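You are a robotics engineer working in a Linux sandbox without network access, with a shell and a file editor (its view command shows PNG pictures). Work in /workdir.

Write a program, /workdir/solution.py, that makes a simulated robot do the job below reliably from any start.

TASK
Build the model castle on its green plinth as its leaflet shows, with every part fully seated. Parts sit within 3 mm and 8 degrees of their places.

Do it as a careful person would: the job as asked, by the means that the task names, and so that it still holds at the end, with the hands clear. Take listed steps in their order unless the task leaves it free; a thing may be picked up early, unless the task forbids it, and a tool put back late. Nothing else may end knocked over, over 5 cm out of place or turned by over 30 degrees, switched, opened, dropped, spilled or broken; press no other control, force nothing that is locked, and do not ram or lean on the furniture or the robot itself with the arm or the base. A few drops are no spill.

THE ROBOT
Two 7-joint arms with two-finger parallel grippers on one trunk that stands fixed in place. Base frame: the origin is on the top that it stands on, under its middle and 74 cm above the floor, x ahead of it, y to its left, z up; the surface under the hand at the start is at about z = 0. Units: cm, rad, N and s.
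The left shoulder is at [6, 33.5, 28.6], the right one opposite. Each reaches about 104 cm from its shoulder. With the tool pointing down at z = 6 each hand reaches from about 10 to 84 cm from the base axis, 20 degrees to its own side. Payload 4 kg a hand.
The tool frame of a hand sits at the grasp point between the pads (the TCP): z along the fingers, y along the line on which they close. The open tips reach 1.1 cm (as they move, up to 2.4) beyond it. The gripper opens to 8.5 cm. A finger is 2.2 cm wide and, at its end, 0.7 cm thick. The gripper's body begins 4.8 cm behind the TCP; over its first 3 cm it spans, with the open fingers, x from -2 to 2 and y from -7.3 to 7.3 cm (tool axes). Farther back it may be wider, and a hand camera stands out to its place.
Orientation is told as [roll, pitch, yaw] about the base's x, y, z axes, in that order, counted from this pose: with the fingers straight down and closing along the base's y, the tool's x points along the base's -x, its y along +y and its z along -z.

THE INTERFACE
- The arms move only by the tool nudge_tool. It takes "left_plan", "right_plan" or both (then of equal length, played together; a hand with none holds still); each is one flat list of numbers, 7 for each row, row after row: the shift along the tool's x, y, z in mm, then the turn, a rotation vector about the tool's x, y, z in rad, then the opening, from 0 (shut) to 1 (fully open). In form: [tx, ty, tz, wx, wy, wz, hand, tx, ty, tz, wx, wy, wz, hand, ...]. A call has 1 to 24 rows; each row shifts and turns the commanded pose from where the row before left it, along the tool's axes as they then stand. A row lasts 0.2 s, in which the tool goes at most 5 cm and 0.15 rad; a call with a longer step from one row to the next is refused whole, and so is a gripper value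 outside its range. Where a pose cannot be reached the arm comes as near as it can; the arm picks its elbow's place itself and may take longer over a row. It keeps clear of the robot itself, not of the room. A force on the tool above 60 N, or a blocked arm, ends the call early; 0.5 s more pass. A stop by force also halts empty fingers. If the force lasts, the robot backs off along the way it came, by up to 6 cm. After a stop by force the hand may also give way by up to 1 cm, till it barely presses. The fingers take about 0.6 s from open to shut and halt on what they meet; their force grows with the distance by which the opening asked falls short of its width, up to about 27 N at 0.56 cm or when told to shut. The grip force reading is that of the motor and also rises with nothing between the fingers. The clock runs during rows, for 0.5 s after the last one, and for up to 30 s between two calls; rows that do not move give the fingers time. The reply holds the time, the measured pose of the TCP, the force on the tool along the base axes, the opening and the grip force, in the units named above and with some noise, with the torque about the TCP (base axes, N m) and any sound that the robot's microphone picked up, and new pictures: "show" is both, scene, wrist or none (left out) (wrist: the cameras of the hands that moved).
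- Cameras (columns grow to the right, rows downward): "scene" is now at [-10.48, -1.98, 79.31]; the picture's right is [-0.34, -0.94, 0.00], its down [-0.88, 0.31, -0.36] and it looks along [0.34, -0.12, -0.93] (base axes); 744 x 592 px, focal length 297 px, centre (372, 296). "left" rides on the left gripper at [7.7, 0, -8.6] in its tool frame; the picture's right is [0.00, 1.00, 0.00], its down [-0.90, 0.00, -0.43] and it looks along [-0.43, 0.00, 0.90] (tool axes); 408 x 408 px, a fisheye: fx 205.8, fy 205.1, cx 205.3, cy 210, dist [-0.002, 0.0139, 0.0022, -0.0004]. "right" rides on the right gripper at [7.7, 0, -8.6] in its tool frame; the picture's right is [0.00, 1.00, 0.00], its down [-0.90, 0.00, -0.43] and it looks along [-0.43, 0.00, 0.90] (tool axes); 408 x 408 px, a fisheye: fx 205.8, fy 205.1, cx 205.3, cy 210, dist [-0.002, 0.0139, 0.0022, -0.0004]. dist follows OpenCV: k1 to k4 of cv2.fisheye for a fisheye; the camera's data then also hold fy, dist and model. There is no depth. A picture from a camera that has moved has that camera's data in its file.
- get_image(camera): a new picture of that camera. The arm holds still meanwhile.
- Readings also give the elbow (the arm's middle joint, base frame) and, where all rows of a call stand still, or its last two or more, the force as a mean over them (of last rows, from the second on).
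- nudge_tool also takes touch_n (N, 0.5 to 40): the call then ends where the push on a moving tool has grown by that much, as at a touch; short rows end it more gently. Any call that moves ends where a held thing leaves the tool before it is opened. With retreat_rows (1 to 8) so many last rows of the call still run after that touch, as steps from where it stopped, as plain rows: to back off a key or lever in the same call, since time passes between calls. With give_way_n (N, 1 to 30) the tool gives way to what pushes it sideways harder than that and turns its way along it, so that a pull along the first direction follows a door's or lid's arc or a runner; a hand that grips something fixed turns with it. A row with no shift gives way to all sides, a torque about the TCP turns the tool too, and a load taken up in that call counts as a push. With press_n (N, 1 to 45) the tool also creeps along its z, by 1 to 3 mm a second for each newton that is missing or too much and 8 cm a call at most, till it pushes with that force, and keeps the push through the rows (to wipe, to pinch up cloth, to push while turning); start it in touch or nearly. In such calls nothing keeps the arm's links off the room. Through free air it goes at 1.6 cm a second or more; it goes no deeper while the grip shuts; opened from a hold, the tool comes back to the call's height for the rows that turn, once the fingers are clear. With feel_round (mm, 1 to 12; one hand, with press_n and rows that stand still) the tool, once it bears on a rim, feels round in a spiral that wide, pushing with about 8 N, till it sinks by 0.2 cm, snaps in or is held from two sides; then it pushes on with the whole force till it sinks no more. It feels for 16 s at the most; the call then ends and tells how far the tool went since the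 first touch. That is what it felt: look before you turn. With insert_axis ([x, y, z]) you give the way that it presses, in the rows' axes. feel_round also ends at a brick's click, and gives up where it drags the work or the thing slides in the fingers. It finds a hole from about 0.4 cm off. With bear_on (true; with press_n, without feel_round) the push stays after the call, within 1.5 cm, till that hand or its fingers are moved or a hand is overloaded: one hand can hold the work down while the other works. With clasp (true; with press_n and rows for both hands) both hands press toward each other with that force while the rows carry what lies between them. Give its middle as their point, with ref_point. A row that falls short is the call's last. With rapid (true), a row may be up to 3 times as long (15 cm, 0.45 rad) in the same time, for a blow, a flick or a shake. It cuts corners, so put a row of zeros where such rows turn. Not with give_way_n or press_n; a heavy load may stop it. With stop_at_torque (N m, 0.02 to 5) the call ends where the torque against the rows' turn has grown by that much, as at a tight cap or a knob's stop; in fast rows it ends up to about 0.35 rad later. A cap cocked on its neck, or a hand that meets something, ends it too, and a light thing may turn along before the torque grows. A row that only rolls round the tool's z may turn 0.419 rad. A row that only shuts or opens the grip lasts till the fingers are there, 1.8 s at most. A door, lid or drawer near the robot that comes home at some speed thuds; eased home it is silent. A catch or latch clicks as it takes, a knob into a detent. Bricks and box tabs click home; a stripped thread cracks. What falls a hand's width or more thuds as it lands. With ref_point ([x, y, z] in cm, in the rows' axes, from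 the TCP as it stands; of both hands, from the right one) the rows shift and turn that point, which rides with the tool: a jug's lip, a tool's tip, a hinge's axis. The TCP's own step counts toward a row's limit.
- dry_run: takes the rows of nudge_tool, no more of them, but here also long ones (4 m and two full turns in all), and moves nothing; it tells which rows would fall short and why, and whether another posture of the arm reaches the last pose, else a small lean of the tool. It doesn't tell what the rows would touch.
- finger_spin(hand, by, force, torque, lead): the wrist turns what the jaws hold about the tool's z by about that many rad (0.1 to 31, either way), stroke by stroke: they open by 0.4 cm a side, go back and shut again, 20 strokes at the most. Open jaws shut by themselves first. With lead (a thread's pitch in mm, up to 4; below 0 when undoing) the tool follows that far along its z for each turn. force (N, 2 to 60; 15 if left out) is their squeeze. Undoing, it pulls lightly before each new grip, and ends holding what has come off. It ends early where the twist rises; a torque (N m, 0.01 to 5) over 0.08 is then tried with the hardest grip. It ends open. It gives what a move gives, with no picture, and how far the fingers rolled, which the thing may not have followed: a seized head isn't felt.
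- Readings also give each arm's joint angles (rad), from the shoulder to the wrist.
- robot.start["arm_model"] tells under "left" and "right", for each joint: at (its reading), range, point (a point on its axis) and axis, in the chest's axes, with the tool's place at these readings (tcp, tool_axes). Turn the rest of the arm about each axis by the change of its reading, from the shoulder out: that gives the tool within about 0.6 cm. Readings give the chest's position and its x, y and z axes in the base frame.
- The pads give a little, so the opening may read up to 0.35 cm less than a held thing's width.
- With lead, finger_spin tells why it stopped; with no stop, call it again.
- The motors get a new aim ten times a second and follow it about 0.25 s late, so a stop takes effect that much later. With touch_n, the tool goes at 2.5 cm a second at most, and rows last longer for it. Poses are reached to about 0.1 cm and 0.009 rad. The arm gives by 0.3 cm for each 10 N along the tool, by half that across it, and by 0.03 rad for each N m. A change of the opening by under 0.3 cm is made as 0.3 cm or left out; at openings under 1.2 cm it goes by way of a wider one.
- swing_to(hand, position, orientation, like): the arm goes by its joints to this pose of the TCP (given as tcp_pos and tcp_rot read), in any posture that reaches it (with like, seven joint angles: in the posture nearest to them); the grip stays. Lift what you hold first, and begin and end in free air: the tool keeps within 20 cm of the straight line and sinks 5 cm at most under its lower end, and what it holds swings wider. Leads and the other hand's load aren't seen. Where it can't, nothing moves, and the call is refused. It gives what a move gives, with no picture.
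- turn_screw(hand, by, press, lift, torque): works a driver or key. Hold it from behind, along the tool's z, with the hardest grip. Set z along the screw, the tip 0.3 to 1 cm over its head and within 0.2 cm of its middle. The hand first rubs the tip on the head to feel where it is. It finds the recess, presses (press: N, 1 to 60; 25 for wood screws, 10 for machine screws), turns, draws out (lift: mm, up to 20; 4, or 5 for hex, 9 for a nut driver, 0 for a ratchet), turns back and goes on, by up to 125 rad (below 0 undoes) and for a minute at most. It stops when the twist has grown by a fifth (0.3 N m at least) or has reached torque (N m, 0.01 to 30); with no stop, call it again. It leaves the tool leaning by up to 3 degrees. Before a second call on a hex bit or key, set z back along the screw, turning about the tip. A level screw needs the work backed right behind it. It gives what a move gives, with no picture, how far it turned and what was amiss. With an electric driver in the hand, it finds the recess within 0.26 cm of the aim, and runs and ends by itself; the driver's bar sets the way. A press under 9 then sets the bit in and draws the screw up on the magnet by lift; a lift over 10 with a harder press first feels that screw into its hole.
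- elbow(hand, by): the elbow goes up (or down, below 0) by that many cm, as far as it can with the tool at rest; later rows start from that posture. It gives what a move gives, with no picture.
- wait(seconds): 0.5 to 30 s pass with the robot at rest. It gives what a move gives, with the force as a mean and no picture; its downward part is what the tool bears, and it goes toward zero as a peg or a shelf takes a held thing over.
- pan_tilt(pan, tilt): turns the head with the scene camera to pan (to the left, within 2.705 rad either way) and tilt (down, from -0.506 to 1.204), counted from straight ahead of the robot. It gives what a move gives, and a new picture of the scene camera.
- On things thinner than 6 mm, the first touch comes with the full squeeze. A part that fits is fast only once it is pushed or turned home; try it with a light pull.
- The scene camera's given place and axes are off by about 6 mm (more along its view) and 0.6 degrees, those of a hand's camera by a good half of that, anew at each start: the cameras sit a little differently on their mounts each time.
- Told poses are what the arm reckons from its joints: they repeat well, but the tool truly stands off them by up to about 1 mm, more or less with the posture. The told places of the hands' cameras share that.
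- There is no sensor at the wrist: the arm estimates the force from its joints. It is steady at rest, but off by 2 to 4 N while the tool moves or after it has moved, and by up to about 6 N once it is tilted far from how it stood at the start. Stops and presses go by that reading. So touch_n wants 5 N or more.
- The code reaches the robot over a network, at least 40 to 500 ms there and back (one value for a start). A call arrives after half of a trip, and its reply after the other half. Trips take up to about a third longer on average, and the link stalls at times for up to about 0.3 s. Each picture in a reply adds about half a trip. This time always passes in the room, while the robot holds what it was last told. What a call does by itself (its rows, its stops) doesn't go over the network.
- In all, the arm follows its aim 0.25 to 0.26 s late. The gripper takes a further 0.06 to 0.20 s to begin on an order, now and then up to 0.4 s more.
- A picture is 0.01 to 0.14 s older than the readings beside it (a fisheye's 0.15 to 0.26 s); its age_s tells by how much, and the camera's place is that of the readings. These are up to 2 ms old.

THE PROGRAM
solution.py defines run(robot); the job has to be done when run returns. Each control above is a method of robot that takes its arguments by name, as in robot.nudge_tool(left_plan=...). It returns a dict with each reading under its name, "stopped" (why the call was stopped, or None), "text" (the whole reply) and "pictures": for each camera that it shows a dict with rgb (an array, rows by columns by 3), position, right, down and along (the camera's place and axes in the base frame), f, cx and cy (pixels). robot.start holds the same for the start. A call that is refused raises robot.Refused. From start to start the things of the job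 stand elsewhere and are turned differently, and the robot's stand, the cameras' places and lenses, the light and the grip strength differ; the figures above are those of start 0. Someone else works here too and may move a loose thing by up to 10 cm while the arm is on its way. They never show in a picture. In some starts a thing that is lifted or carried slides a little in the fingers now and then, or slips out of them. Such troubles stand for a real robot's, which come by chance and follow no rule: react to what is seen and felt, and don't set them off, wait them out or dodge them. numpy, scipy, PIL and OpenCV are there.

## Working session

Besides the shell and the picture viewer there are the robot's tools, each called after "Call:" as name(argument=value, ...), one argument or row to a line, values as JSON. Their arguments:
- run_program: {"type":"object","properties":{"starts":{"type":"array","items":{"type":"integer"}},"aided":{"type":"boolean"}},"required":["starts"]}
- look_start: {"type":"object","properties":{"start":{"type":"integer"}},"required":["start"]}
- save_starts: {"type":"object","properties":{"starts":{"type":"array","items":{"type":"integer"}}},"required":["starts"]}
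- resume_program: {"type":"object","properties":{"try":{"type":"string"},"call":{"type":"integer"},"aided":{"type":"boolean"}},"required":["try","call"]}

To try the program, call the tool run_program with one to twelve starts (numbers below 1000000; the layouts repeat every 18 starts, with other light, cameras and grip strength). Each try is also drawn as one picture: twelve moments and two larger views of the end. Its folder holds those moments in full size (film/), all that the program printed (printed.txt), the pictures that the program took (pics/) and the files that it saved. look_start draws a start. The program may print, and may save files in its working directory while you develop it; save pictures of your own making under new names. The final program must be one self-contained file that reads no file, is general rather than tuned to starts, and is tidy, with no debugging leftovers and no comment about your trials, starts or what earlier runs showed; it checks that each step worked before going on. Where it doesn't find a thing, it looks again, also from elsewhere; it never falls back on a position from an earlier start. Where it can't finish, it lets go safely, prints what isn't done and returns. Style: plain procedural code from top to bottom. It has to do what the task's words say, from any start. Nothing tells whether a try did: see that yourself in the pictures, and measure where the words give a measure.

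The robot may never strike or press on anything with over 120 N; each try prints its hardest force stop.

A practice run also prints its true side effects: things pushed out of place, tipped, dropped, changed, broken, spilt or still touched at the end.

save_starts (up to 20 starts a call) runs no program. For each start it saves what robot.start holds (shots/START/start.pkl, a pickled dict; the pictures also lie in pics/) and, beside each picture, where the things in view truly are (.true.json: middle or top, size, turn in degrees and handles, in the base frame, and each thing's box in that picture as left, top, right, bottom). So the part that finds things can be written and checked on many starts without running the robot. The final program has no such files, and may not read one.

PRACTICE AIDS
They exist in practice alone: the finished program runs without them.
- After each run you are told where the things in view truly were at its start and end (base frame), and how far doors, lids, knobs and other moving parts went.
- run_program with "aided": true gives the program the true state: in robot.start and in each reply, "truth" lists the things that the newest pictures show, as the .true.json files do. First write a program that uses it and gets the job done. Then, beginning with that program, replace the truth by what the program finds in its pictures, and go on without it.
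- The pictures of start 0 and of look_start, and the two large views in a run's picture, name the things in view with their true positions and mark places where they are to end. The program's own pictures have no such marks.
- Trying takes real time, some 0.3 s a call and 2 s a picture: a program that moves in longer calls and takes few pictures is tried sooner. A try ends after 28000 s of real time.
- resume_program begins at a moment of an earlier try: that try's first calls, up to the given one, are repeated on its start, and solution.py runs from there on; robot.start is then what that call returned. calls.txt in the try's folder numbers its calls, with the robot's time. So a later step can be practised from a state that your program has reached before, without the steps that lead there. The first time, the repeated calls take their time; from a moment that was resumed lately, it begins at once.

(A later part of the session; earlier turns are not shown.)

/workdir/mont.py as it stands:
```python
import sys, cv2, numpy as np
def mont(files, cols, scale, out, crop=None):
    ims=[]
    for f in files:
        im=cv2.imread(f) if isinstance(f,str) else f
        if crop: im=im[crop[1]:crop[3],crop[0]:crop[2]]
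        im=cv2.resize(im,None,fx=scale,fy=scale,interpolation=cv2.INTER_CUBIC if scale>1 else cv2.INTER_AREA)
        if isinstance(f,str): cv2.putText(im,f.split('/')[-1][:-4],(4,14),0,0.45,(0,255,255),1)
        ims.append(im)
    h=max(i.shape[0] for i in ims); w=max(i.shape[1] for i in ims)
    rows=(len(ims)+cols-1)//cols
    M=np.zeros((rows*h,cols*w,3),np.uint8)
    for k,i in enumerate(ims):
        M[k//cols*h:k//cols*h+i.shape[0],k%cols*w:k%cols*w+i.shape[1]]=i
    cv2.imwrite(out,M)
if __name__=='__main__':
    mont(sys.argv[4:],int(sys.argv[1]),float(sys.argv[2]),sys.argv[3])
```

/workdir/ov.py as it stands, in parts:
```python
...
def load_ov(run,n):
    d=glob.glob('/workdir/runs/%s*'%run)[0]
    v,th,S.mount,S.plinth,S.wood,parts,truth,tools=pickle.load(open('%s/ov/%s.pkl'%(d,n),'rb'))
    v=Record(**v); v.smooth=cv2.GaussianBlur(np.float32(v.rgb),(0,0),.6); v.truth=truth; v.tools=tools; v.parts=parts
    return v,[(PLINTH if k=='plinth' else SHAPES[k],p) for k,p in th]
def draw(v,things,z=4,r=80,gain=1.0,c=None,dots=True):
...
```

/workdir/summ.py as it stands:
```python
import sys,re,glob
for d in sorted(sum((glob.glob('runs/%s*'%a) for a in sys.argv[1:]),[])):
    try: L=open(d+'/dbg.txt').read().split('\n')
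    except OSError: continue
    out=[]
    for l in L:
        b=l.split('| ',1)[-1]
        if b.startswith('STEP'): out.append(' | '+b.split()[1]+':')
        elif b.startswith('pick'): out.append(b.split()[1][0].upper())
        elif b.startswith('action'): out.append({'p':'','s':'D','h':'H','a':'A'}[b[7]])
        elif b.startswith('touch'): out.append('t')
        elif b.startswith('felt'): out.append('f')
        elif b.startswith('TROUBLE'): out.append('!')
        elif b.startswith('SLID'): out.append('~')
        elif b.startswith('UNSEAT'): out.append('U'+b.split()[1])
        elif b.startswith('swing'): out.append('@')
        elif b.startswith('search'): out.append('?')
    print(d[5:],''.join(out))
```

Call:
run_program(
  starts=[36,37,38,40,41,42],
  aided=true,
)

```text
start 36: the program ran to its end; ended at 1241 s after 600 calls; force stops 0; side effects: none; picture: runs/018_start36/film.png
truly, at the start (base frame, cm): long castle wall middle [41.5, -30.0, 3.2], turned -90.0 degrees; short castle wall middle [20.4, -21.3, 3.2], turned 90.0 degrees; short castle wall middle [25.7, -27.8, 3.2], turned -34.0 degrees; castle gate middle [41.0, 13.0, 4.2], turned -90.0 degrees; portcullis middle [32.5, -28.5, 4.6], turned -90.0 degrees; gatehouse top middle [47.5, 31.3, 1.3], turned 172.0 degrees; grey tower foot middle [17.1, 30.2, 2.7], turned 0.0 degrees; white turret middle [35.4, 18.0, 3.1], turned -49.0 degrees; blue turret roof middle [33.1, 28.8, 3.0], turned 164.0 degrees; grey tower foot middle [45.3, -0.2, 3.1], turned 40.0 degrees; white turret middle [47.5, 20.2, 3.1], turned -174.0 degrees; blue turret roof middle [27.0, 18.6, 3.0], turned 171.0 degrees; castle keep middle [34.2, -35.6, 5.0], turned 18.0 degrees; keep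 battlement middle [27.7, -47.7, 2.0], turned -159.0 degrees; red flag middle [41.5, -43.5, 3.5], turned -90.0 degrees; castle leaflet middle [62.8, -11.0, 13.3], turned -90.0 degrees
truly, at the end (base frame, cm): long castle wall middle [35.7, -8.3, 3.9], turned 90.0 degrees; short castle wall middle [32.2, -0.3, 3.9], turned 0.0 degrees; short castle wall middle [32.2, -16.4, 3.9], turned -180.0 degrees; castle gate middle [27.0, -8.4, 4.9], turned 90.0 degrees; portcullis middle [26.9, -8.3, 5.3], turned 90.0 degrees; gatehouse top middle [27.0, -8.4, 8.4], turned -90.0 degrees; grey tower foot middle [27.0, -16.3, 4.4], turned -141.0 degrees; white turret middle [27.0, -16.3, 8.0], turned -140.0 degrees; blue turret roof middle [27.0, -0.3, 11.5], turned 74.0 degrees; grey tower foot middle [27.0, -0.4, 4.4], turned -52.0 degrees; white turret middle [27.0, -0.3, 8.0], turned 52.0 degrees; blue turret roof middle [27.0, -16.3, 11.5], turned 83.0 degrees; castle keep middle [31.8, -8.4, 5.7], turned 0.0 degrees; keep battlement middle [31.9, -8.3, 10.4], turned 90.0 degrees; red flag middle [31.8, -9.4, 12.9], turned -96.0 degrees
turret: the turret is not where it was seen
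built 15 calls 600 real 1675

start 37: the program ran to its end; ended at 1189 s after 575 calls; force stops 0; side effects: none; picture: runs/018_start37/film.png
truly, at the start (base frame, cm): long castle wall middle [41.5, -25.0, 3.2], turned -90.0 degrees; short castle wall middle [19.9, -11.3, 3.2], turned -64.0 degrees; short castle wall middle [30.7, -30.3, 3.2], turned -52.0 degrees; castle gate middle [41.0, 18.0, 4.2], turned -90.0 degrees; portcullis middle [32.5, -23.5, 4.6], turned -90.0 degrees; gatehouse top middle [42.6, 33.4, 2.5], turned 17.0 degrees; grey tower foot middle [16.7, -2.6, 2.8], turned 152.0 degrees; white turret middle [15.5, 6.0, 2.6], turned -100.0 degrees; blue turret roof middle [35.4, 22.3, 3.0], turned 73.0 degrees; grey tower foot middle [45.2, 3.6, 3.1], turned 47.0 degrees; white turret middle [56.7, 26.5, 2.2], turned 121.0 degrees; blue turret roof middle [26.2, 35.6, 2.8], turned 149.0 degrees; castle keep middle [21.5, -30.1, 5.0], turned 12.0 degrees; keep battlement middle [32.1, -40.7, 2.3], turned 98.0 degrees; red flag middle [41.5, -38.5, 3.5], turned -90.0 degrees; castle plinth middle [30.5, -3.5, 2.0], turned -90.0 degrees
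truly, at the end (base frame, cm): long castle wall middle [35.7, -3.5, 3.9], turned 90.0 degrees; short castle wall middle [32.2, 4.5, 3.9], turned -180.0 degrees; short castle wall middle [32.2, -11.5, 3.9], turned 180.0 degrees; castle gate middle [26.9, -3.5, 4.9], turned 90.0 degrees; portcullis middle [26.9, -3.5, 5.3], turned 90.0 degrees; gatehouse top middle [27.0, -3.5, 8.4], turned -90.0 degrees; grey tower foot middle [27.0, -11.5, 4.4], turned 65.0 degrees; white turret middle [27.0, -11.4, 8.0], turned 169.0 degrees; blue turret roof middle [27.0, 4.6, 11.5], turned -17.0 degrees; grey tower foot middle [27.0, 4.5, 4.4], turned 15.0 degrees; white turret middle [27.0, 4.6, 8.0], turned -156.0 degrees; blue turret roof middle [27.0, -11.4, 11.5], turned 53.0 degrees; castle keep middle [31.8, -3.5, 5.7], turned -90.0 degrees; keep battlement middle [31.9, -3.5, 10.4], turned 90.0 degrees; red flag middle [31.9, -4.6, 12.9], turned -88.0 degrees
keep: the left hand did not get there: stopped in row 5 (left hand): the held thing left the tool; the commanded pose is now the measured one
keep: the keep has slipped out of the left hand
turret: the left hand did not get there: stopped in row 8 (left hand): the held thing left the tool; the commanded pose is now the measured one
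roof: the roof is not where it was seen
built 15 calls 575 real 1403

start 38: the program ran to its end; ended at 191 s after 94 calls; force stops 0; side effects: castle rear is still touched; picture: runs/018_start38/film.png
truly, at the start (base frame, cm): long castle wall middle [45.8, -7.1, 3.2], turned -83.0 degrees; short castle wall middle [16.3, -36.2, 2.8], turned 22.0 degrees; short castle wall middle [18.5, -10.5, 3.2], turned -12.0 degrees; castle gate middle [41.0, 23.0, 4.2], turned -90.0 degrees; portcullis middle [32.5, -18.5, 4.6], turned -90.0 degrees; gatehouse top middle [43.4, 41.2, 2.1], turned 135.0 degrees; grey tower foot middle [16.7, -3.3, 2.8], turned 52.0 degrees; white turret middle [18.7, 27.3, 3.1], turned -131.0 degrees; blue turret roof middle [22.1, 36.5, 3.0], turned 89.0 degrees; grey tower foot middle [46.2, 21.3, 3.1], turned 12.0 degrees; white turret middle [35.4, 27.2, 3.1], turned -56.0 degrees; blue turret roof middle [35.7, 40.8, 2.7], turned -87.0 degrees; castle keep middle [12.8, -19.2, 2.0], turned 51.0 degrees; keep battlement middle [29.5, -37.2, 2.1], turned 94.0 degrees; red flag middle [41.5, -33.6, 3.5], turned -90.0 degrees; castle leaflet middle [62.0, 1.4, 13.3], turned -93.0 degrees
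truly, at the end (base frame, cm): long castle wall middle [35.7, -14.5, 24.6], turned 32.0 degrees; short castle wall middle [32.2, -6.5, 3.9], turned 0.0 degrees; short castle wall middle [32.1, 9.5, 3.9], turned 180.0 degrees; castle gate middle [41.0, 23.0, 4.2], turned -90.0 degrees; portcullis middle [32.5, -18.5, 4.6], turned -90.0 degrees; gatehouse top middle [43.4, 41.2, 2.1], turned 135.0 degrees; grey tower foot middle [16.7, -3.3, 2.8], turned 52.0 degrees; white turret middle [18.7, 27.3, 3.1], turned -131.0 degrees; blue turret roof middle [22.1, 36.5, 3.0], turned 89.0 degrees; grey tower foot middle [46.2, 21.3, 3.1], turned 12.0 degrees; white turret middle [35.4, 27.2, 3.1], turned -56.0 degrees; blue turret roof middle [35.7, 40.8, 2.7], turned -87.0 degrees; castle keep middle [12.8, -19.2, 2.0], turned 51.0 degrees; keep battlement middle [29.5, -37.2, 2.1], turned 94.0 degrees; red flag middle [41.5, -33.6, 3.5], turned -90.0 degrees; castle plinth middle [30.5, 1.5, 2.0], turned -90.0 degrees
  [66] REFUSED swing_to it found no way there; nothing moved
long wall: swing_to was refused: it found no way there; nothing moved
  [68] REFUSED swing_to it found no way there; nothing moved
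long wall: swing_to was refused: it found no way there; nothing moved
  [70] REFUSED swing_to it found no way there; nothing moved
long wall: swing_to was refused: it found no way there; nothing moved
  [72] REFUSED swing_to it found no way there; nothing moved
long wall: swing_to was refused: it found no way there; nothing moved
  [74] REFUSED swing_to it found no way there; nothing moved
long wall: swing_to was refused: it found no way there; nothing moved
  [76] REFUSED swing_to it found no way there; nothing moved
long wall: swing_to was refused: it found no way there; nothing moved
  [78] REFUSED swing_to it found no way there; nothing moved
long wall: swing_to was refused: it found no way there; nothing moved
  [80] REFUSED swing_to it found no way there; nothing moved
long wall: swing_to was refused: it found no way there; nothing moved
  [82] REFUSED swing_to it found no way there; nothing moved
long wall: swing_to was refused: it found no way there; nothing moved
  [84] REFUSED swing_to it found no way there; nothing moved
long wall: swing_to was refused: it found no way there; nothing moved
  [86] REFUSED swing_to it found no way there; nothing moved
long wall: swing_to was refused: it found no way there; nothing moved
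  [88] REFUSED swing_to it found no way there; nothing moved
long wall: swing_to was refused: it found no way there; nothing moved
  [90] REFUSED swing_to it found no way there; nothing moved
long wall: swing_to was refused: it found no way there; nothing moved
  [92] REFUSED swing_to it found no way there; nothing moved
long wall: swing_to was refused: it found no way there; nothing moved
  [94] REFUSED swing_to it found no way there; nothing moved
long wall: swing_to was refused: it found no way there; nothing moved

  File "/workdir/src/90_main.py", line 119, in run
    build(step)
    ~~~~~^^^^^^
  File "/workdir/src/90_main.py", line 109, in build
    raise Trouble(f"the {STEPS[step][0]} could not be seated")
devrun.Trouble: the long wall could not be seated

built 2 calls 94 real 319

start 40: the program ran to its end; ended at 990 s after 600 calls; force stops 0; side effects: none; picture: runs/018_start40/film.png
truly, at the start (base frame, cm): long castle wall middle [42.3, -8.3, 3.2], turned -153.0 degrees; short castle wall middle [15.9, 11.8, 2.8], turned 3.0 degrees; short castle wall middle [38.4, -18.0, 3.2], turned -149.0 degrees; castle gate middle [41.0, 33.0, 4.2], turned -90.0 degrees; portcullis middle [32.5, -8.5, 4.6], turned -90.0 degrees; gatehouse top middle [32.2, 37.0, 2.5], turned -42.0 degrees; grey tower foot middle [18.7, 27.3, 3.1], turned -51.0 degrees; white turret middle [21.3, 37.5, 3.1], turned -144.0 degrees; blue turret roof middle [24.4, 49.4, 3.0], turned 82.0 degrees; grey tower foot middle [43.2, 17.8, 3.1], turned 129.0 degrees; white turret middle [48.5, 40.7, 3.1], turned -55.0 degrees; blue turret roof middle [33.0, 49.3, 3.0], turned 67.0 degrees; castle keep middle [24.2, -25.5, 5.0], turned 165.0 degrees; keep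 battlement middle [47.6, -20.2, 2.3], turned -21.0 degrees; red flag middle [41.5, -23.6, 3.5], turned -90.0 degrees; castle plinth middle [30.5, 11.5, 2.0], turned -90.0 degrees
truly, at the end (base frame, cm): long castle wall middle [35.6, 11.4, 3.9], turned 90.0 degrees; short castle wall middle [32.2, 19.4, 3.9], turned 0.0 degrees; short castle wall middle [32.2, 3.4, 3.9], turned 180.0 degrees; castle gate middle [27.0, 11.4, 4.9], turned 90.0 degrees; portcullis middle [43.5, -4.3, 1.1], turned 0.0 degrees; gatehouse top middle [32.2, 37.0, 2.5], turned -42.0 degrees; grey tower foot middle [18.7, 27.3, 3.1], turned -52.0 degrees; white turret middle [21.3, 37.5, 3.1], turned -144.0 degrees; blue turret roof middle [24.4, 49.4, 3.0], turned 82.0 degrees; grey tower foot middle [43.2, 17.8, 3.1], turned 129.0 degrees; white turret middle [48.5, 40.7, 3.1], turned -55.0 degrees; blue turret roof middle [33.0, 49.3, 3.0], turned 67.0 degrees; castle keep middle [31.8, 11.4, 5.7], turned 90.0 degrees; keep battlement middle [47.6, -20.2, 2.3], turned -21.0 degrees; red flag middle [41.5, -23.6, 3.5], turned -90.0 degrees; castle parts board middle [33.5, 11.5, 1.2], turned -90.0 degrees
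portcullis: the portcullis does not go in
portcullis: the portcullis can't be taken
portcullis: no portcullis can be reached
portcullis: the portcullis does not go in
portcullis: the portcullis does not go in
portcullis: the portcullis does not go in
portcullis: the portcullis can't be taken
  File "/workdir/src/90_main.py", line 119, in run
    build(step)
    ~~~~~^^^^^^
  File "/workdir/src/90_main.py", line 109, in build
    raise Trouble(f"the {STEPS[step][0]} could not be seated")
devrun.Trouble: the portcullis could not be seated

built 5 calls 600 real 1599

start 41: the program ran to its end; ended at 1419 s after 663 calls; force stops 0; side effects: none; picture: runs/018_start41/film.png
truly, at the start (base frame, cm): long castle wall middle [47.9, -17.8, 3.2], turned 88.0 degrees; short castle wall middle [18.6, -11.9, 3.2], turned 152.0 degrees; short castle wall middle [17.3, -41.5, 2.3], turned -78.0 degrees; castle gate middle [41.0, 18.0, 4.2], turned -90.0 degrees; portcullis middle [32.5, -23.5, 4.6], turned -90.0 degrees; gatehouse top middle [36.1, 28.4, 2.5], turned 75.0 degrees; grey tower foot middle [15.4, 8.6, 2.6], turned 155.0 degrees; white turret middle [19.4, 21.1, 3.1], turned 150.0 degrees; blue turret roof middle [16.3, 30.9, 2.6], turned -136.0 degrees; grey tower foot middle [33.3, 12.6, 3.1], turned -41.0 degrees; white turret middle [48.4, 28.1, 3.1], turned -6.0 degrees; blue turret roof middle [34.9, 21.1, 3.0], turned -169.0 degrees; castle keep middle [21.4, -32.0, 5.0], turned 61.0 degrees; keep battlement middle [36.8, -42.7, 2.0], turned 71.0 degrees; red flag middle [41.5, -38.5, 3.5], turned -90.0 degrees; castle leaflet middle [63.2, -10.1, 13.3], turned -93.0 degrees
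truly, at the end (base frame, cm): long castle wall middle [34.9, -3.7, 3.9], turned -91.0 degrees; short castle wall middle [31.5, 4.3, 3.9], turned -1.0 degrees; short castle wall middle [31.2, -11.7, 3.9], turned 179.0 degrees; castle gate middle [26.1, -3.6, 4.9], turned 89.0 degrees; portcullis middle [30.2, -23.7, 3.0], turned -1.0 degrees; gatehouse top middle [35.9, 28.1, 2.5], turned 73.0 degrees; grey tower foot middle [14.9, 8.7, 2.6], turned 157.0 degrees; white turret middle [19.1, 21.2, 3.1], turned 148.0 degrees; blue turret roof middle [16.2, 31.0, 2.6], turned -135.0 degrees; grey tower foot middle [32.8, 12.4, 3.1], turned -42.0 degrees; white turret middle [48.2, 27.6, 3.1], turned -7.0 degrees; blue turret roof middle [34.6, 20.9, 3.0], turned -171.0 degrees; castle keep middle [31.0, -3.6, 5.7], turned -1.0 degrees; keep battlement middle [35.8, -43.6, 1.9], turned 89.0 degrees; red flag middle [40.0, -38.9, 3.5], turned -90.0 degrees
portcullis: the portcullis does not go in
portcullis: the portcullis does not go in
portcullis: the left hand did not get hold of the portcullis
portcullis: the left hand did not get hold of the portcullis
portcullis: the portcullis is not where it was seen
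portcullis: the right hand did not get there: no way
portcullis: the portcullis is not where it was seen
portcullis: the right hand did not get there: no way
portcullis: the right hand did not get there: no way
portcullis: the right hand did not get there: no way
portcullis: the right hand did not get hold of the portcullis
portcullis: the portcullis is not where it was seen
  File "/workdir/src/90_main.py", line 119, in run
    build(step)
    ~~~~~^^^^^^
  File "/workdir/src/90_main.py", line 109, in build
    raise Trouble(f"the {STEPS[step][0]} could not be seated")
devrun.Trouble: the portcullis could not be seated

built 5 calls 663 real 1812

start 42: the program ran to its end; ended at 1292 s after 644 calls; force stops 0; side effects: none; picture: runs/018_start42/film.png
truly, at the start (base frame, cm): long castle wall middle [40.7, -12.9, 3.2], turned 65.0 degrees; short castle wall middle [26.9, -39.5, 1.1], turned 109.0 degrees; short castle wall middle [17.5, -38.5, 2.8], turned 109.0 degrees; castle gate middle [36.0, 23.0, 4.2], turned -90.0 degrees; portcullis middle [27.5, -18.5, 4.6], turned -90.0 degrees; gatehouse top middle [41.4, 42.6, 1.3], turned 175.0 degrees; grey tower foot middle [27.0, 37.0, 3.1], turned -96.0 degrees; white turret middle [3.5, 8.6, 2.2], turned -149.0 degrees; blue turret roof middle [22.2, 28.9, 3.0], turned 82.0 degrees; grey tower foot middle [28.7, 18.0, 3.1], turned 131.0 degrees; white turret middle [46.2, 32.6, 2.6], turned 126.0 degrees; blue turret roof middle [30.1, 29.2, 3.0], turned 95.0 degrees; castle keep middle [30.8, -27.2, 5.0], turned 105.0 degrees; keep battlement middle [20.8, -15.8, 2.3], turned -109.0 degrees; red flag middle [36.5, -33.6, 3.5], turned -90.0 degrees; castle leaflet middle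 [56.2, 5.9, 13.3], turned -90.0 degrees
truly, at the end (base frame, cm): long castle wall middle [30.7, 1.4, 3.9], turned -90.0 degrees; short castle wall middle [27.2, -6.6, 3.9], turned -180.0 degrees; short castle wall middle [27.2, 9.4, 3.9], turned 0.0 degrees; castle gate middle [22.0, 1.4, 4.9], turned 90.0 degrees; portcullis middle [22.0, 1.4, 5.3], turned 90.0 degrees; gatehouse top middle [22.1, 1.4, 8.4], turned -90.0 degrees; grey tower foot middle [22.0, -6.6, 4.4], turned 121.0 degrees; white turret middle [22.0, 9.4, 8.0], turned 160.0 degrees; blue turret roof middle [22.0, 9.4, 11.5], turned -12.0 degrees; grey tower foot middle [22.0, 9.4, 4.4], turned -86.0 degrees; white turret middle [22.0, -6.5, 8.0], turned 43.0 degrees; blue turret roof middle [22.1, -6.5, 11.5], turned 4.0 degrees; castle keep middle [26.8, 1.4, 5.7], turned 90.0 degrees; keep battlement middle [26.8, 1.4, 10.4], turned -180.0 degrees; red flag middle [26.8, 0.3, 12.9], turned -93.0 degrees
tower foot: the tower foot does not go in
tower foot: the tower foot is not where it was seen
built 15 calls 644 real 1737
```

View /workdir/runs/018_start36/film.png

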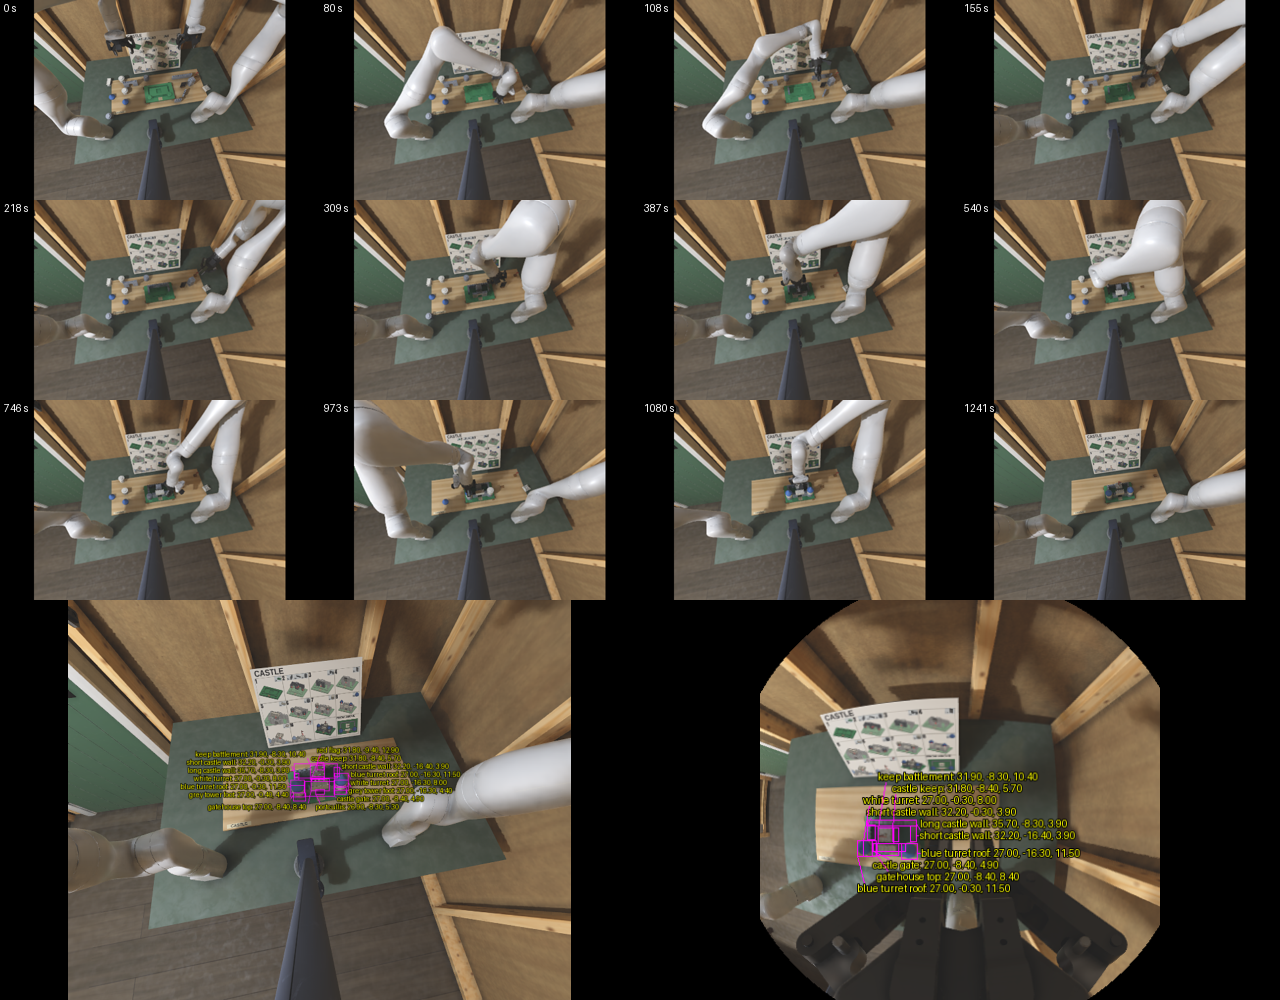

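```bash
cd /workdir; python3 summ.py 018; grep -n -A75 "STEP 5" runs/018_start40/dbg.txt | cut -c1-210 | head -70
```

```text
018_start36  | 0:Lt | 1:Ltt | 2:R@t | 3:Rt | 4:Lt | 5:R~~ttttttttt~t | 6:LDRtt | 7:R@~t | 8:RDR~ttttttt | 9:L!?Lt | 10:Lt | 11:Lt | 12:Rt | 13:R~ttttt | 14:RtU5
018_start37  | 0:L~tt | 1:L~t | 2:Rt | 3:L@!!??@?Lt | 4:Lt | 5:Rt | 6:Lt | 7:L~t | 8:L~t | 9:L~H!?L@~H~@t | 10:Rt | 11:Lt | 12:L!?Lt | 13:Rt | 14:RtU5
018_start38  | 0:Lt | 1:Lt | 2:R@!@!@!@!@!@!@!@!@!@!@!@!@!@!@!!
018_start40  | 0:R~tt | 1:Rt | 2:Rt | 3:Lt | 4:Lt | 5:R~ttttt~ttttttttt!A~?!!LH~t~tttttttttt~ttt!A@~?L~~tttttttt~ttt~t~tt!A~?R~ttttttttt~ttttt!A~?!!
018_start41  | 0:Lt | 1:R@DL~tt | 2:Rt | 3:Lt | 4:Lt | 5:R~ttttttttttt~ttt!A~R~~tttttttttt~tttt!A~?L!@???L!R!???R@!R!R!R@!R@!R!R!!
018_start42  | 0:RDRt | 1:RH~tttf | 2:Rt | 3:Rt | 4:L@t | 5:R~t | 6:LDRt | 7:L~tttttttttttttt!AR!?R~tttttt | 8:L~tt | 9:R@H@~t | 10:L~~t | 11:R~t | 12:Rt | 13:Lt | 14:RtU5
85: 130  403 | STEP 5 portcullis
86- 138  418 | recheck portcullis 0.63 0.71 0.48 [-0.05 0.11 0.01] T[0.06 0.01 -0.14] yaw-0 tilt 0/0
87- 138  419 | inspected portcullis 3 0.67 0.43 [-0.04 0.04 0.09] T[0.02 0.05 -0.05] yaw+0 tilt 0/0
88- 138  419 | pick right place 0.40 0.49 0.60 0.00 0.00
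89- 141  422 | before grip 0.43 0.52 [0.028 0.036 0.000] T[0.05 0.08 -0.05] yaw-1 tilt 0/0 <ov27>
90- 144  427 | closed 0.11 False 0.39 0.40 (1.20 -0.60 2.40)
91- 146  431 | hold portcullis 0.51 0.57 0.64 [-0.015 -0.015 0.000] -0.00 T[0.00 0.16 0.01] yaw-0 tilt 0/1 <ov28>
92- 146  431 | action place
93- 148  439 | hold portcullis 0.48 0.62 2.11 [0.026 -0.026 0.000] 0.00 T[0.07 -0.04 -0.07] yaw+0 tilt 0/1 <ov29>
94- 148  439 | SLID T[0.09 1.00 -0.24] yaw-0 tilt 15/1
95- 148  439 | plinth 0.53 [-0.09 -0.04 0.00] 1.42
96- 148  439 | base 0.51 [0.009 -0.015 0.002]
97- 150  441 | hold portcullis 0.64 0.68 0.45 [0.004 -0.058 0.000] -0.00 T[0.09 1.04 -0.40] yaw-0 tilt 0/15 <ov30>
98- 150  441 | plinth 0.58 [-0.10 -0.01 -0.00] -1.01
99- 150  441 | base 0.59 [0.035 -0.006 0.001]
100- 152  448 | touch 0 [-0.03 0.01 5.55] (-0.40 0.20 1.00) True T[-0.01 0.93 -5.92] yaw-0 tilt 0/15
101- 153  451 | pressed 5.48 (-1.10 1.30 10.30) T[-0.01 0.93 -5.92] yaw-0 tilt 0/16
102- 155  455 | hold portcullis 0.54 0.59 0.74 [-0.015 0.011 -0.001] 0.00 T[0.03 1.03 -0.41] yaw-0 tilt 0/16 <ov31>
103- 155  455 | plinth 0.60 [0.08 -0.02 -0.00] -1.31
104- 155  455 | base 0.55 [-0.002 -0.035 0.003]
105- 157  461 | touch 1 [0.03 0.04 5.53] (0.70 -1.10 0.60) True T[0.04 0.98 -5.92] yaw-0 tilt 0/16
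106- 158  464 | pressed 5.42 (0.10 0.80 10.20) T[0.04 0.98 -5.92] yaw-0 tilt 0/18
107- 160  467 | hold portcullis 0.61 0.66 0.70 [0.002 0.010 0.002] -0.00 T[0.10 1.04 -0.47] yaw-0 tilt 0/18 <ov32>
108- 160  467 | plinth 0.61 [0.002 0.015 -0.001] 0.21
109- 160  467 | base 0.54 [0.044 -0.041 0.003]
110- 162  473 | touch 2 [0.13 0.06 5.48] (0.60 -0.20 2.00) True T[-0.01 1.19 -5.92] yaw-0 tilt 0/18
111- 163  477 | pressed 5.40 (1.20 0.40 10.50) T[-0.01 1.09 -5.92] yaw-0 tilt 0/19
112- 165  480 | hold portcullis 0.60 0.61 0.55 [0.000 -0.049 -0.001] 0.00 T[0.00 1.07 -0.57] yaw-0 tilt 0/19 <ov33>
113- 165  480 | plinth 0.58 [-0.037 0.013 0.002] 0.35
114- 165  480 | base 0.53 [0.037 -0.048 0.004]
115- 167  487 | touch 3 [-0.08 -0.05 5.38] (0.50 -1.30 1.90) True T[0.04 1.09 -5.92] yaw-0 tilt 0/19
116- 168  490 | pressed 5.32 (1.10 0.90 11.00) T[0.04 0.99 -5.82] yaw-0 tilt 0/20
117- 170  494 | hold portcullis 0.60 0.65 0.53 [-0.012 0.029 -0.001] 0.00 T[0.03 1.10 -0.56] yaw-0 tilt 1/19 <ov34>
118- 170  494 | plinth 0.60 [0.022 0.011 0.000] 0.34
119- 170  494 | base 0.55 [0.030 -0.031 0.004]
120- 172  500 | touch 4 [0.10 0.01 5.38] (0.90 0.10 2.00) True T[0.06 1.22 -5.92] yaw-0 tilt 0/20
121- 173  504 | pressed 5.34 (0.20 0.30 10.70) T[0.06 1.22 -5.92] yaw-0 tilt 0/21
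122- 175  507 | hold portcullis 0.59 0.69 0.95 [-0.008 0.043 -0.002] 0.00 T[0.08 1.14 -0.54] yaw+0 tilt 0/20 <ov35>
123- 175  507 | SLID T[0.07 1.01 0.10] yaw-0 tilt 6/20
124- 175  507 | plinth 0.60 [0.019 -0.003 -0.001] -0.47
125- 175  507 | base 0.53 [0.031 -0.040 0.003]
126- 177  514 | touch 5 [-0.07 0.03 5.76] (0.80 -0.80 0.90) True T[0.08 1.01 -5.82] yaw-0 tilt 0/26
127- 178  517 | pressed 5.73 (0.30 0.10 11.30) T[0.08 1.01 -5.72] yaw-0 tilt 0/26
128- 180  521 | hold portcullis 0.65 0.66 0.43 [0.019 -0.035 -0.002] 0.00 T[0.10 1.11 0.01] yaw-0 tilt 0/26 <ov36>
129- 180  521 | plinth 0.62 [-0.004 -0.010 0.001] 0.05
130- 180  521 | base 0.55 [0.043 -0.015 0.003]
131- 182  528 | touch 6 [0.16 -0.05 5.82] (-0.20 0.10 1.40) True T[0.09 1.22 -5.92] yaw-1 tilt 0/27
132- 183  531 | pressed 5.78 (0.90 0.60 11.10) T[0.09 1.12 -5.82] yaw-1 tilt 0/27
133- 185  535 | hold portcullis 0.56 0.60 0.41 [-0.003 0.002 0.002] -0.00 T[0.06 1.04 -0.02] yaw-1 tilt 0/26 <ov37>
134- 185  535 | plinth 0.65 [0.005 -0.039 -0.001] 0.24
135- 185  535 | base 0.61 [0.031 -0.030 0.004]
136- 187  540 | touch 7 [0.03 0.08 5.81] (0.30 -1.30 1.20) True T[-0.02 1.17 -5.82] yaw-0 tilt 0/26
137- 188  544 | pressed 5.79 (1.40 -0.20 11.00) T[-0.02 1.07 -5.82] yaw-0 tilt 0/26
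138- 190  547 | hold portcullis 0.68 0.67 0.52 [-0.01 -0.06 0.00] -0.00 T[0.01 1.02 -0.01] yaw-0 tilt 0/26 <ov38>
139- 190  547 | plinth 0.66 [-0.015 0.050 0.002] 0.97
140- 190  547 | base 0.58 [0.040 -0.039 0.004]
141- 192  554 | touch 8 [-0.08 -0.06 5.75] (0.10 -0.40 1.60) True T[0.08 1.00 -5.72] yaw-0 tilt 0/26
142- 193  557 | pressed 5.69 (-0.70 0.00 11.50) T[0.08 0.90 -5.72] yaw-0 tilt 0/26
143- 195  561 | hold portcullis 0.61 0.64 0.42 [0.020 -0.011 -0.001] 0.00 T[0.08 1.12 -0.10] yaw-1 tilt 0/26 <ov39>
144- 195  561 | plinth 0.64 [-0.011 -0.040 -0.002] -0.60
145- 195  561 | base 0.58 [0.034 -0.001 0.002]
146- 197  568 | touch 9 [0.13 -0.03 5.82] (1.00 -0.80 2.30) True T[0.06 1.20 -5.92] yaw-0 tilt 0/26
147- 198  571 | pressed 5.80 (0.90 -1.10 10.70) T[0.06 1.20 -5.82] yaw-0 tilt 0/27
148- 200  574 | hold portcullis 0.67 0.69 0.59 [-0.005 0.016 0.000] -0.00 T[0.02 1.04 0.12] yaw-0 tilt 0/26 <ov40>
149- 200  574 | plinth 0.63 [0.023 0.018 -0.000] 0.03
150- 200  575 | base 0.60 [0.004 -0.037 0.004]
151- 202  581 | touch 10 [-0.05 0.13 5.93] (-0.10 -0.10 1.30) True T[-0.05 0.99 -5.82] yaw-0 tilt 0/26
152- 203  584 | pressed 5.92 (-0.30 0.40 10.60) T[-0.05 0.99 -5.72] yaw-0 tilt 0/26
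153- 205  588 | hold portcullis 0.70 0.72 0.72 [-0.013 -0.041 -0.000] 0.00 T[0.03 1.04 0.19] yaw-0 tilt 0/26 <ov41>
154- 205  588 | plinth 0.64 [-0.000 0.000 0.002] 0.10
```

```bash
cd /workdir; for s in 36 37 41 42; do echo == $s; grep -B1 "SLID" runs/018_start$s/dbg.txt | grep -v '^--' | cut -c1-170 | head -$([ $s = 41 ] && echo 4 || echo 24); done
```

```text
== 36
 146  469 | hold portcullis 0.48 0.55 0.89 [-0.011 0.032 0.000] 0.00 T[-0.06 0.08 0.02] yaw+0 tilt 0/0 <ov28>
 146  469 | SLID T[-0.08 -0.31 -0.19] yaw-0 tilt 6/0
 148  479 | hold portcullis 0.47 0.53 0.68 [-0.030 0.025 0.001] -0.00 T[0.05 0.26 -0.23] yaw+0 tilt 0/6 <ov29>
 148  479 | SLID T[0.06 -0.37 -0.46] yaw+0 tilt 0/6
 195  641 | hold portcullis 0.21 0.27 1.71 [-0.014 0.004 0.000] -0.00 T[0.09 -0.34 -0.43] yaw+0 tilt 0/6 <ov39>
 195  641 | SLID T[0.06 -1.39 -0.35] yaw+0 tilt 10/6
 274  845 | hold tower foot 0.34 0.45 0.33 [-0.08 0.08 -0.00] -0.00 T[0.11 -0.14 -0.04] yaw+0 tilt 1/0 <ov52>
 274  845 | SLID T[-0.03 0.08 0.15] yaw+0 tilt 1/0
 329 1002 | hold tower foot 0.26 0.44 0.48 [-0.047 0.002 -0.002] 0.01 T[-0.03 0.07 0.00] yaw+0 tilt 1/0 <ov62>
 329 1002 | SLID T[-0.20 -0.07 0.34] yaw+0 tilt 1/0
 518 1440 | hold battlement 0.31 0.37 0.31 [0.13 0.05 0.00] 0.01 T[-0.14 0.08 0.52] yaw-0 tilt 0/0 <ov95>
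 518 1440 | SLID T[-0.05 0.09 0.30] yaw-0 tilt 2/0
== 37
  21  194 | hold short wall 0.47 0.54 0.30 [0.07 0.05 -0.00] 0.01 T[0.07 0.07 -0.02] yaw+0 tilt 0/0 <ov4>
  21  194 | SLID T[-0.12 0.07 0.17] yaw+0 tilt 1/0
  51  254 | hold short wall 0.46 0.55 0.33 [0.07 0.02 -0.00] 0.00 T[0.05 0.09 -0.06] yaw+0 tilt 0/0 <ov10>
  51  254 | SLID T[-0.15 0.10 0.14] yaw-0 tilt 1/0
 299  812 | hold tower foot 0.45 0.52 0.25 [0.09 -0.01 -0.00] -0.00 T[0.03 -0.06 -0.01] yaw+0 tilt 0/0 <ov39>
 299  812 | SLID T[-0.06 0.04 0.15] yaw+0 tilt 1/0
 324  871 | hold tower foot 0.36 0.46 0.35 [-0.005 0.001 -0.004] 0.01 T[-0.11 0.11 0.01] yaw+0 tilt 18/19 <ov44>
 324  871 | SLID T[-0.06 -0.02 0.25] yaw+0 tilt 17/19
 348  921 | hold turret 0.41 0.60 0.33 [0.008 0.024 -0.031] 0.01 T[-0.12 0.08 0.01] yaw+0 tilt 179/180 <ov49>
 348  921 | SLID T[-0.14 0.16 0.29] yaw+0 tilt 178/180
 376  974 | hold turret 0.51 0.61 0.18 [0.031 -0.051 -0.058] 0.03 T[-0.15 -0.01 0.10] yaw+0 tilt 178/180 <ov51>
 376  974 | SLID T[-0.18 -0.03 0.24] yaw+0 tilt 178/180
 391 1009 | hold turret 0.37 0.46 0.35 [0.031 0.008 -0.004] 0.02 T[-0.02 0.20 -0.10] yaw+0 tilt 60/60 <ov54>
 391 1009 | SLID T[-0.17 -0.05 0.09] yaw+0 tilt 60/60
== 41
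  71  330 | hold short wall 0.56 0.64 0.40 [-0.048 -0.006 -0.005] 0.00 T[0.01 -0.01 -0.00] yaw-0 tilt 0/0 <ov12>
  71  330 | SLID T[-0.23 0.01 0.25] yaw-0 tilt 1/0
 171  540 | hold portcullis 0.38 0.54 1.42 [0.005 0.054 0.000] -0.00 T[-0.01 -0.07 -0.05] yaw-0 tilt 0/0 <ov32>
 171  540 | SLID T[0.04 0.65 -0.05] yaw-0 tilt 10/0
== 42
  81  338 | hold short wall 0.44 0.54 0.39 [-0.08 0.02 -0.01] 0.01 T[0.08 -0.02 -0.13] yaw+0 tilt 0/0 <ov15>
  81  338 | SLID T[-0.15 -0.01 0.17] yaw+0 tilt 0/0
 195  588 | hold portcullis 0.45 0.54 0.92 [0.006 0.034 0.000] 0.00 T[0.01 -0.13 -0.02] yaw+0 tilt 0/1 <ov36>
 195  588 | SLID T[0.00 -0.52 -0.34] yaw-0 tilt 6/1
 273  802 | hold tower foot 0.45 0.51 0.55 [-0.030 0.000 -0.003] 0.01 T[0.02 -0.03 -0.00] yaw+0 tilt 0/0 <ov50>
 273  802 | SLID T[-0.11 0.19 0.40] yaw+0 tilt 2/0
 390 1145 | hold tower foot 0.41 0.52 0.43 [0.031 -0.005 -0.002] 0.01 T[0.06 -0.11 -0.00] yaw+0 tilt 0/0 <ov69>
 390 1145 | SLID T[0.00 0.12 0.30] yaw+0 tilt 1/0
 440 1282 | hold tower foot 0.42 0.58 0.45 [0.019 0.022 -0.002] 0.00 T[-0.03 0.03 -0.04] yaw+0 tilt 0/0 <ov79>
 440 1282 | SLID T[-0.23 -0.13 0.21] yaw+0 tilt 2/0
 501 1428 | hold turret 0.41 0.49 0.30 [-0.040 0.042 -0.001] 0.02 T[0.02 0.04 -0.10] yaw+0 tilt 1/3 <ov89>
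 501 1428 | SLID T[-0.05 -0.08 0.16] yaw+0 tilt 0/3
 522 1465 | hold turret 0.40 0.55 0.51 [0.030 0.020 -0.004] 0.02 T[-0.04 -0.05 0.03] yaw+0 tilt 14/13 <ov92>
 522 1465 | SLID T[-0.16 -0.01 0.45] yaw+0 tilt 13/13
 524 1471 | hold turret 0.46 0.52 0.33 [-0.10 -0.01 -0.00] -0.01 T[-0.05 0.20 0.39] yaw+0 tilt 1/0 <ov93>
 524 1471 | SLID T[-0.05 0.08 0.15] yaw+0 tilt 1/0
 551 1531 | hold roof 0.53 0.62 0.29 [0.031 0.013 -0.001] -0.00 T[0.05 -0.06 -0.09] yaw+0 tilt 0/0 <ov98>
 551 1531 | SLID T[0.06 0.01 0.10] yaw+0 tilt 2/0
```

```bash
cd /workdir; cat ov.py; python3 ov.py 018_start40 9 28 29 30 35
```

```text
from devrun import *
import sys,glob,pickle
from mont import mont
def load_ov(run,n):
    d=glob.glob('/workdir/runs/%s*'%run)[0]
    v,th,S.mount,S.plinth,S.wood,parts,truth,tools=pickle.load(open('%s/ov/%s.pkl'%(d,n),'rb'))
    v=Record(**v); v.smooth=cv2.GaussianBlur(np.float32(v.rgb),(0,0),.6); v.truth=truth; v.tools=tools; v.parts=parts
    return v,[(PLINTH if k=='plinth' else SHAPES[k],p) for k,p in th]
def draw(v,things,z=4,r=80,gain=1.0,c=None,dots=True):
    c=apply(things[0][1],things[0][0].middle) if c is None else c
    u=project(v,c); o=np.round(u-r).astype(int)
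    im=cv2.warpAffine(np.ascontiguousarray(v.rgb[:,:,::-1]),np.array([[z,0,(-o[0]+.5)*z-.5],[0,z,(-o[1]+.5)*z-.5]],float),(2*r*z,2*r*z),flags=cv2.INTER_CUBIC)
    im=np.uint8(np.clip(255*(im/255*gain)**.8,0,255))
    for k,(sh,p) in enumerate(things if dots else []):
        e=seen_edges(v,sh,p)
        if len(e[0]):
          for q in project(v,apply(p,e[0])): cv2.circle(im,tuple(((q-o+.5)*z-.5).round().astype(int)),1,[(0,0,255),(0,255,255),(255,0,255)][k%3],-1)
    return im
if __name__=='__main__':
    run=sys.argv[1]; r=int(sys.argv[2]); ims=[]
    for n in sys.argv[3:]:
        v,th=load_ov(run,n); ims.append(draw(v,th,z=max(1,round(250/r)),r=r)); cv2.putText(ims[-1],n,(4,16),0,.6,(0,255,255),2)
    mont(ims,min(3,len(ims)),1,'v/ov.png')
```

```bash
cd /workdir; python3 - <<'E'
from ov import *
ims=[]
for run,n in (('018_start40',28),('018_start40',29),('018_start36',39),('018_start42',50),('018_start42',92),('018_start37',49)):
    v,th=load_ov(run,n); ims.append(draw(v,th,z=3,r=80,gain=1.3)); cv2.putText(ims[-1],run[-2:]+' '+str(n),(4,16),0,.6,(0,255,255),2)
mont(ims,3,1,'v/ov.png')
E
```

```text
(no output)
```

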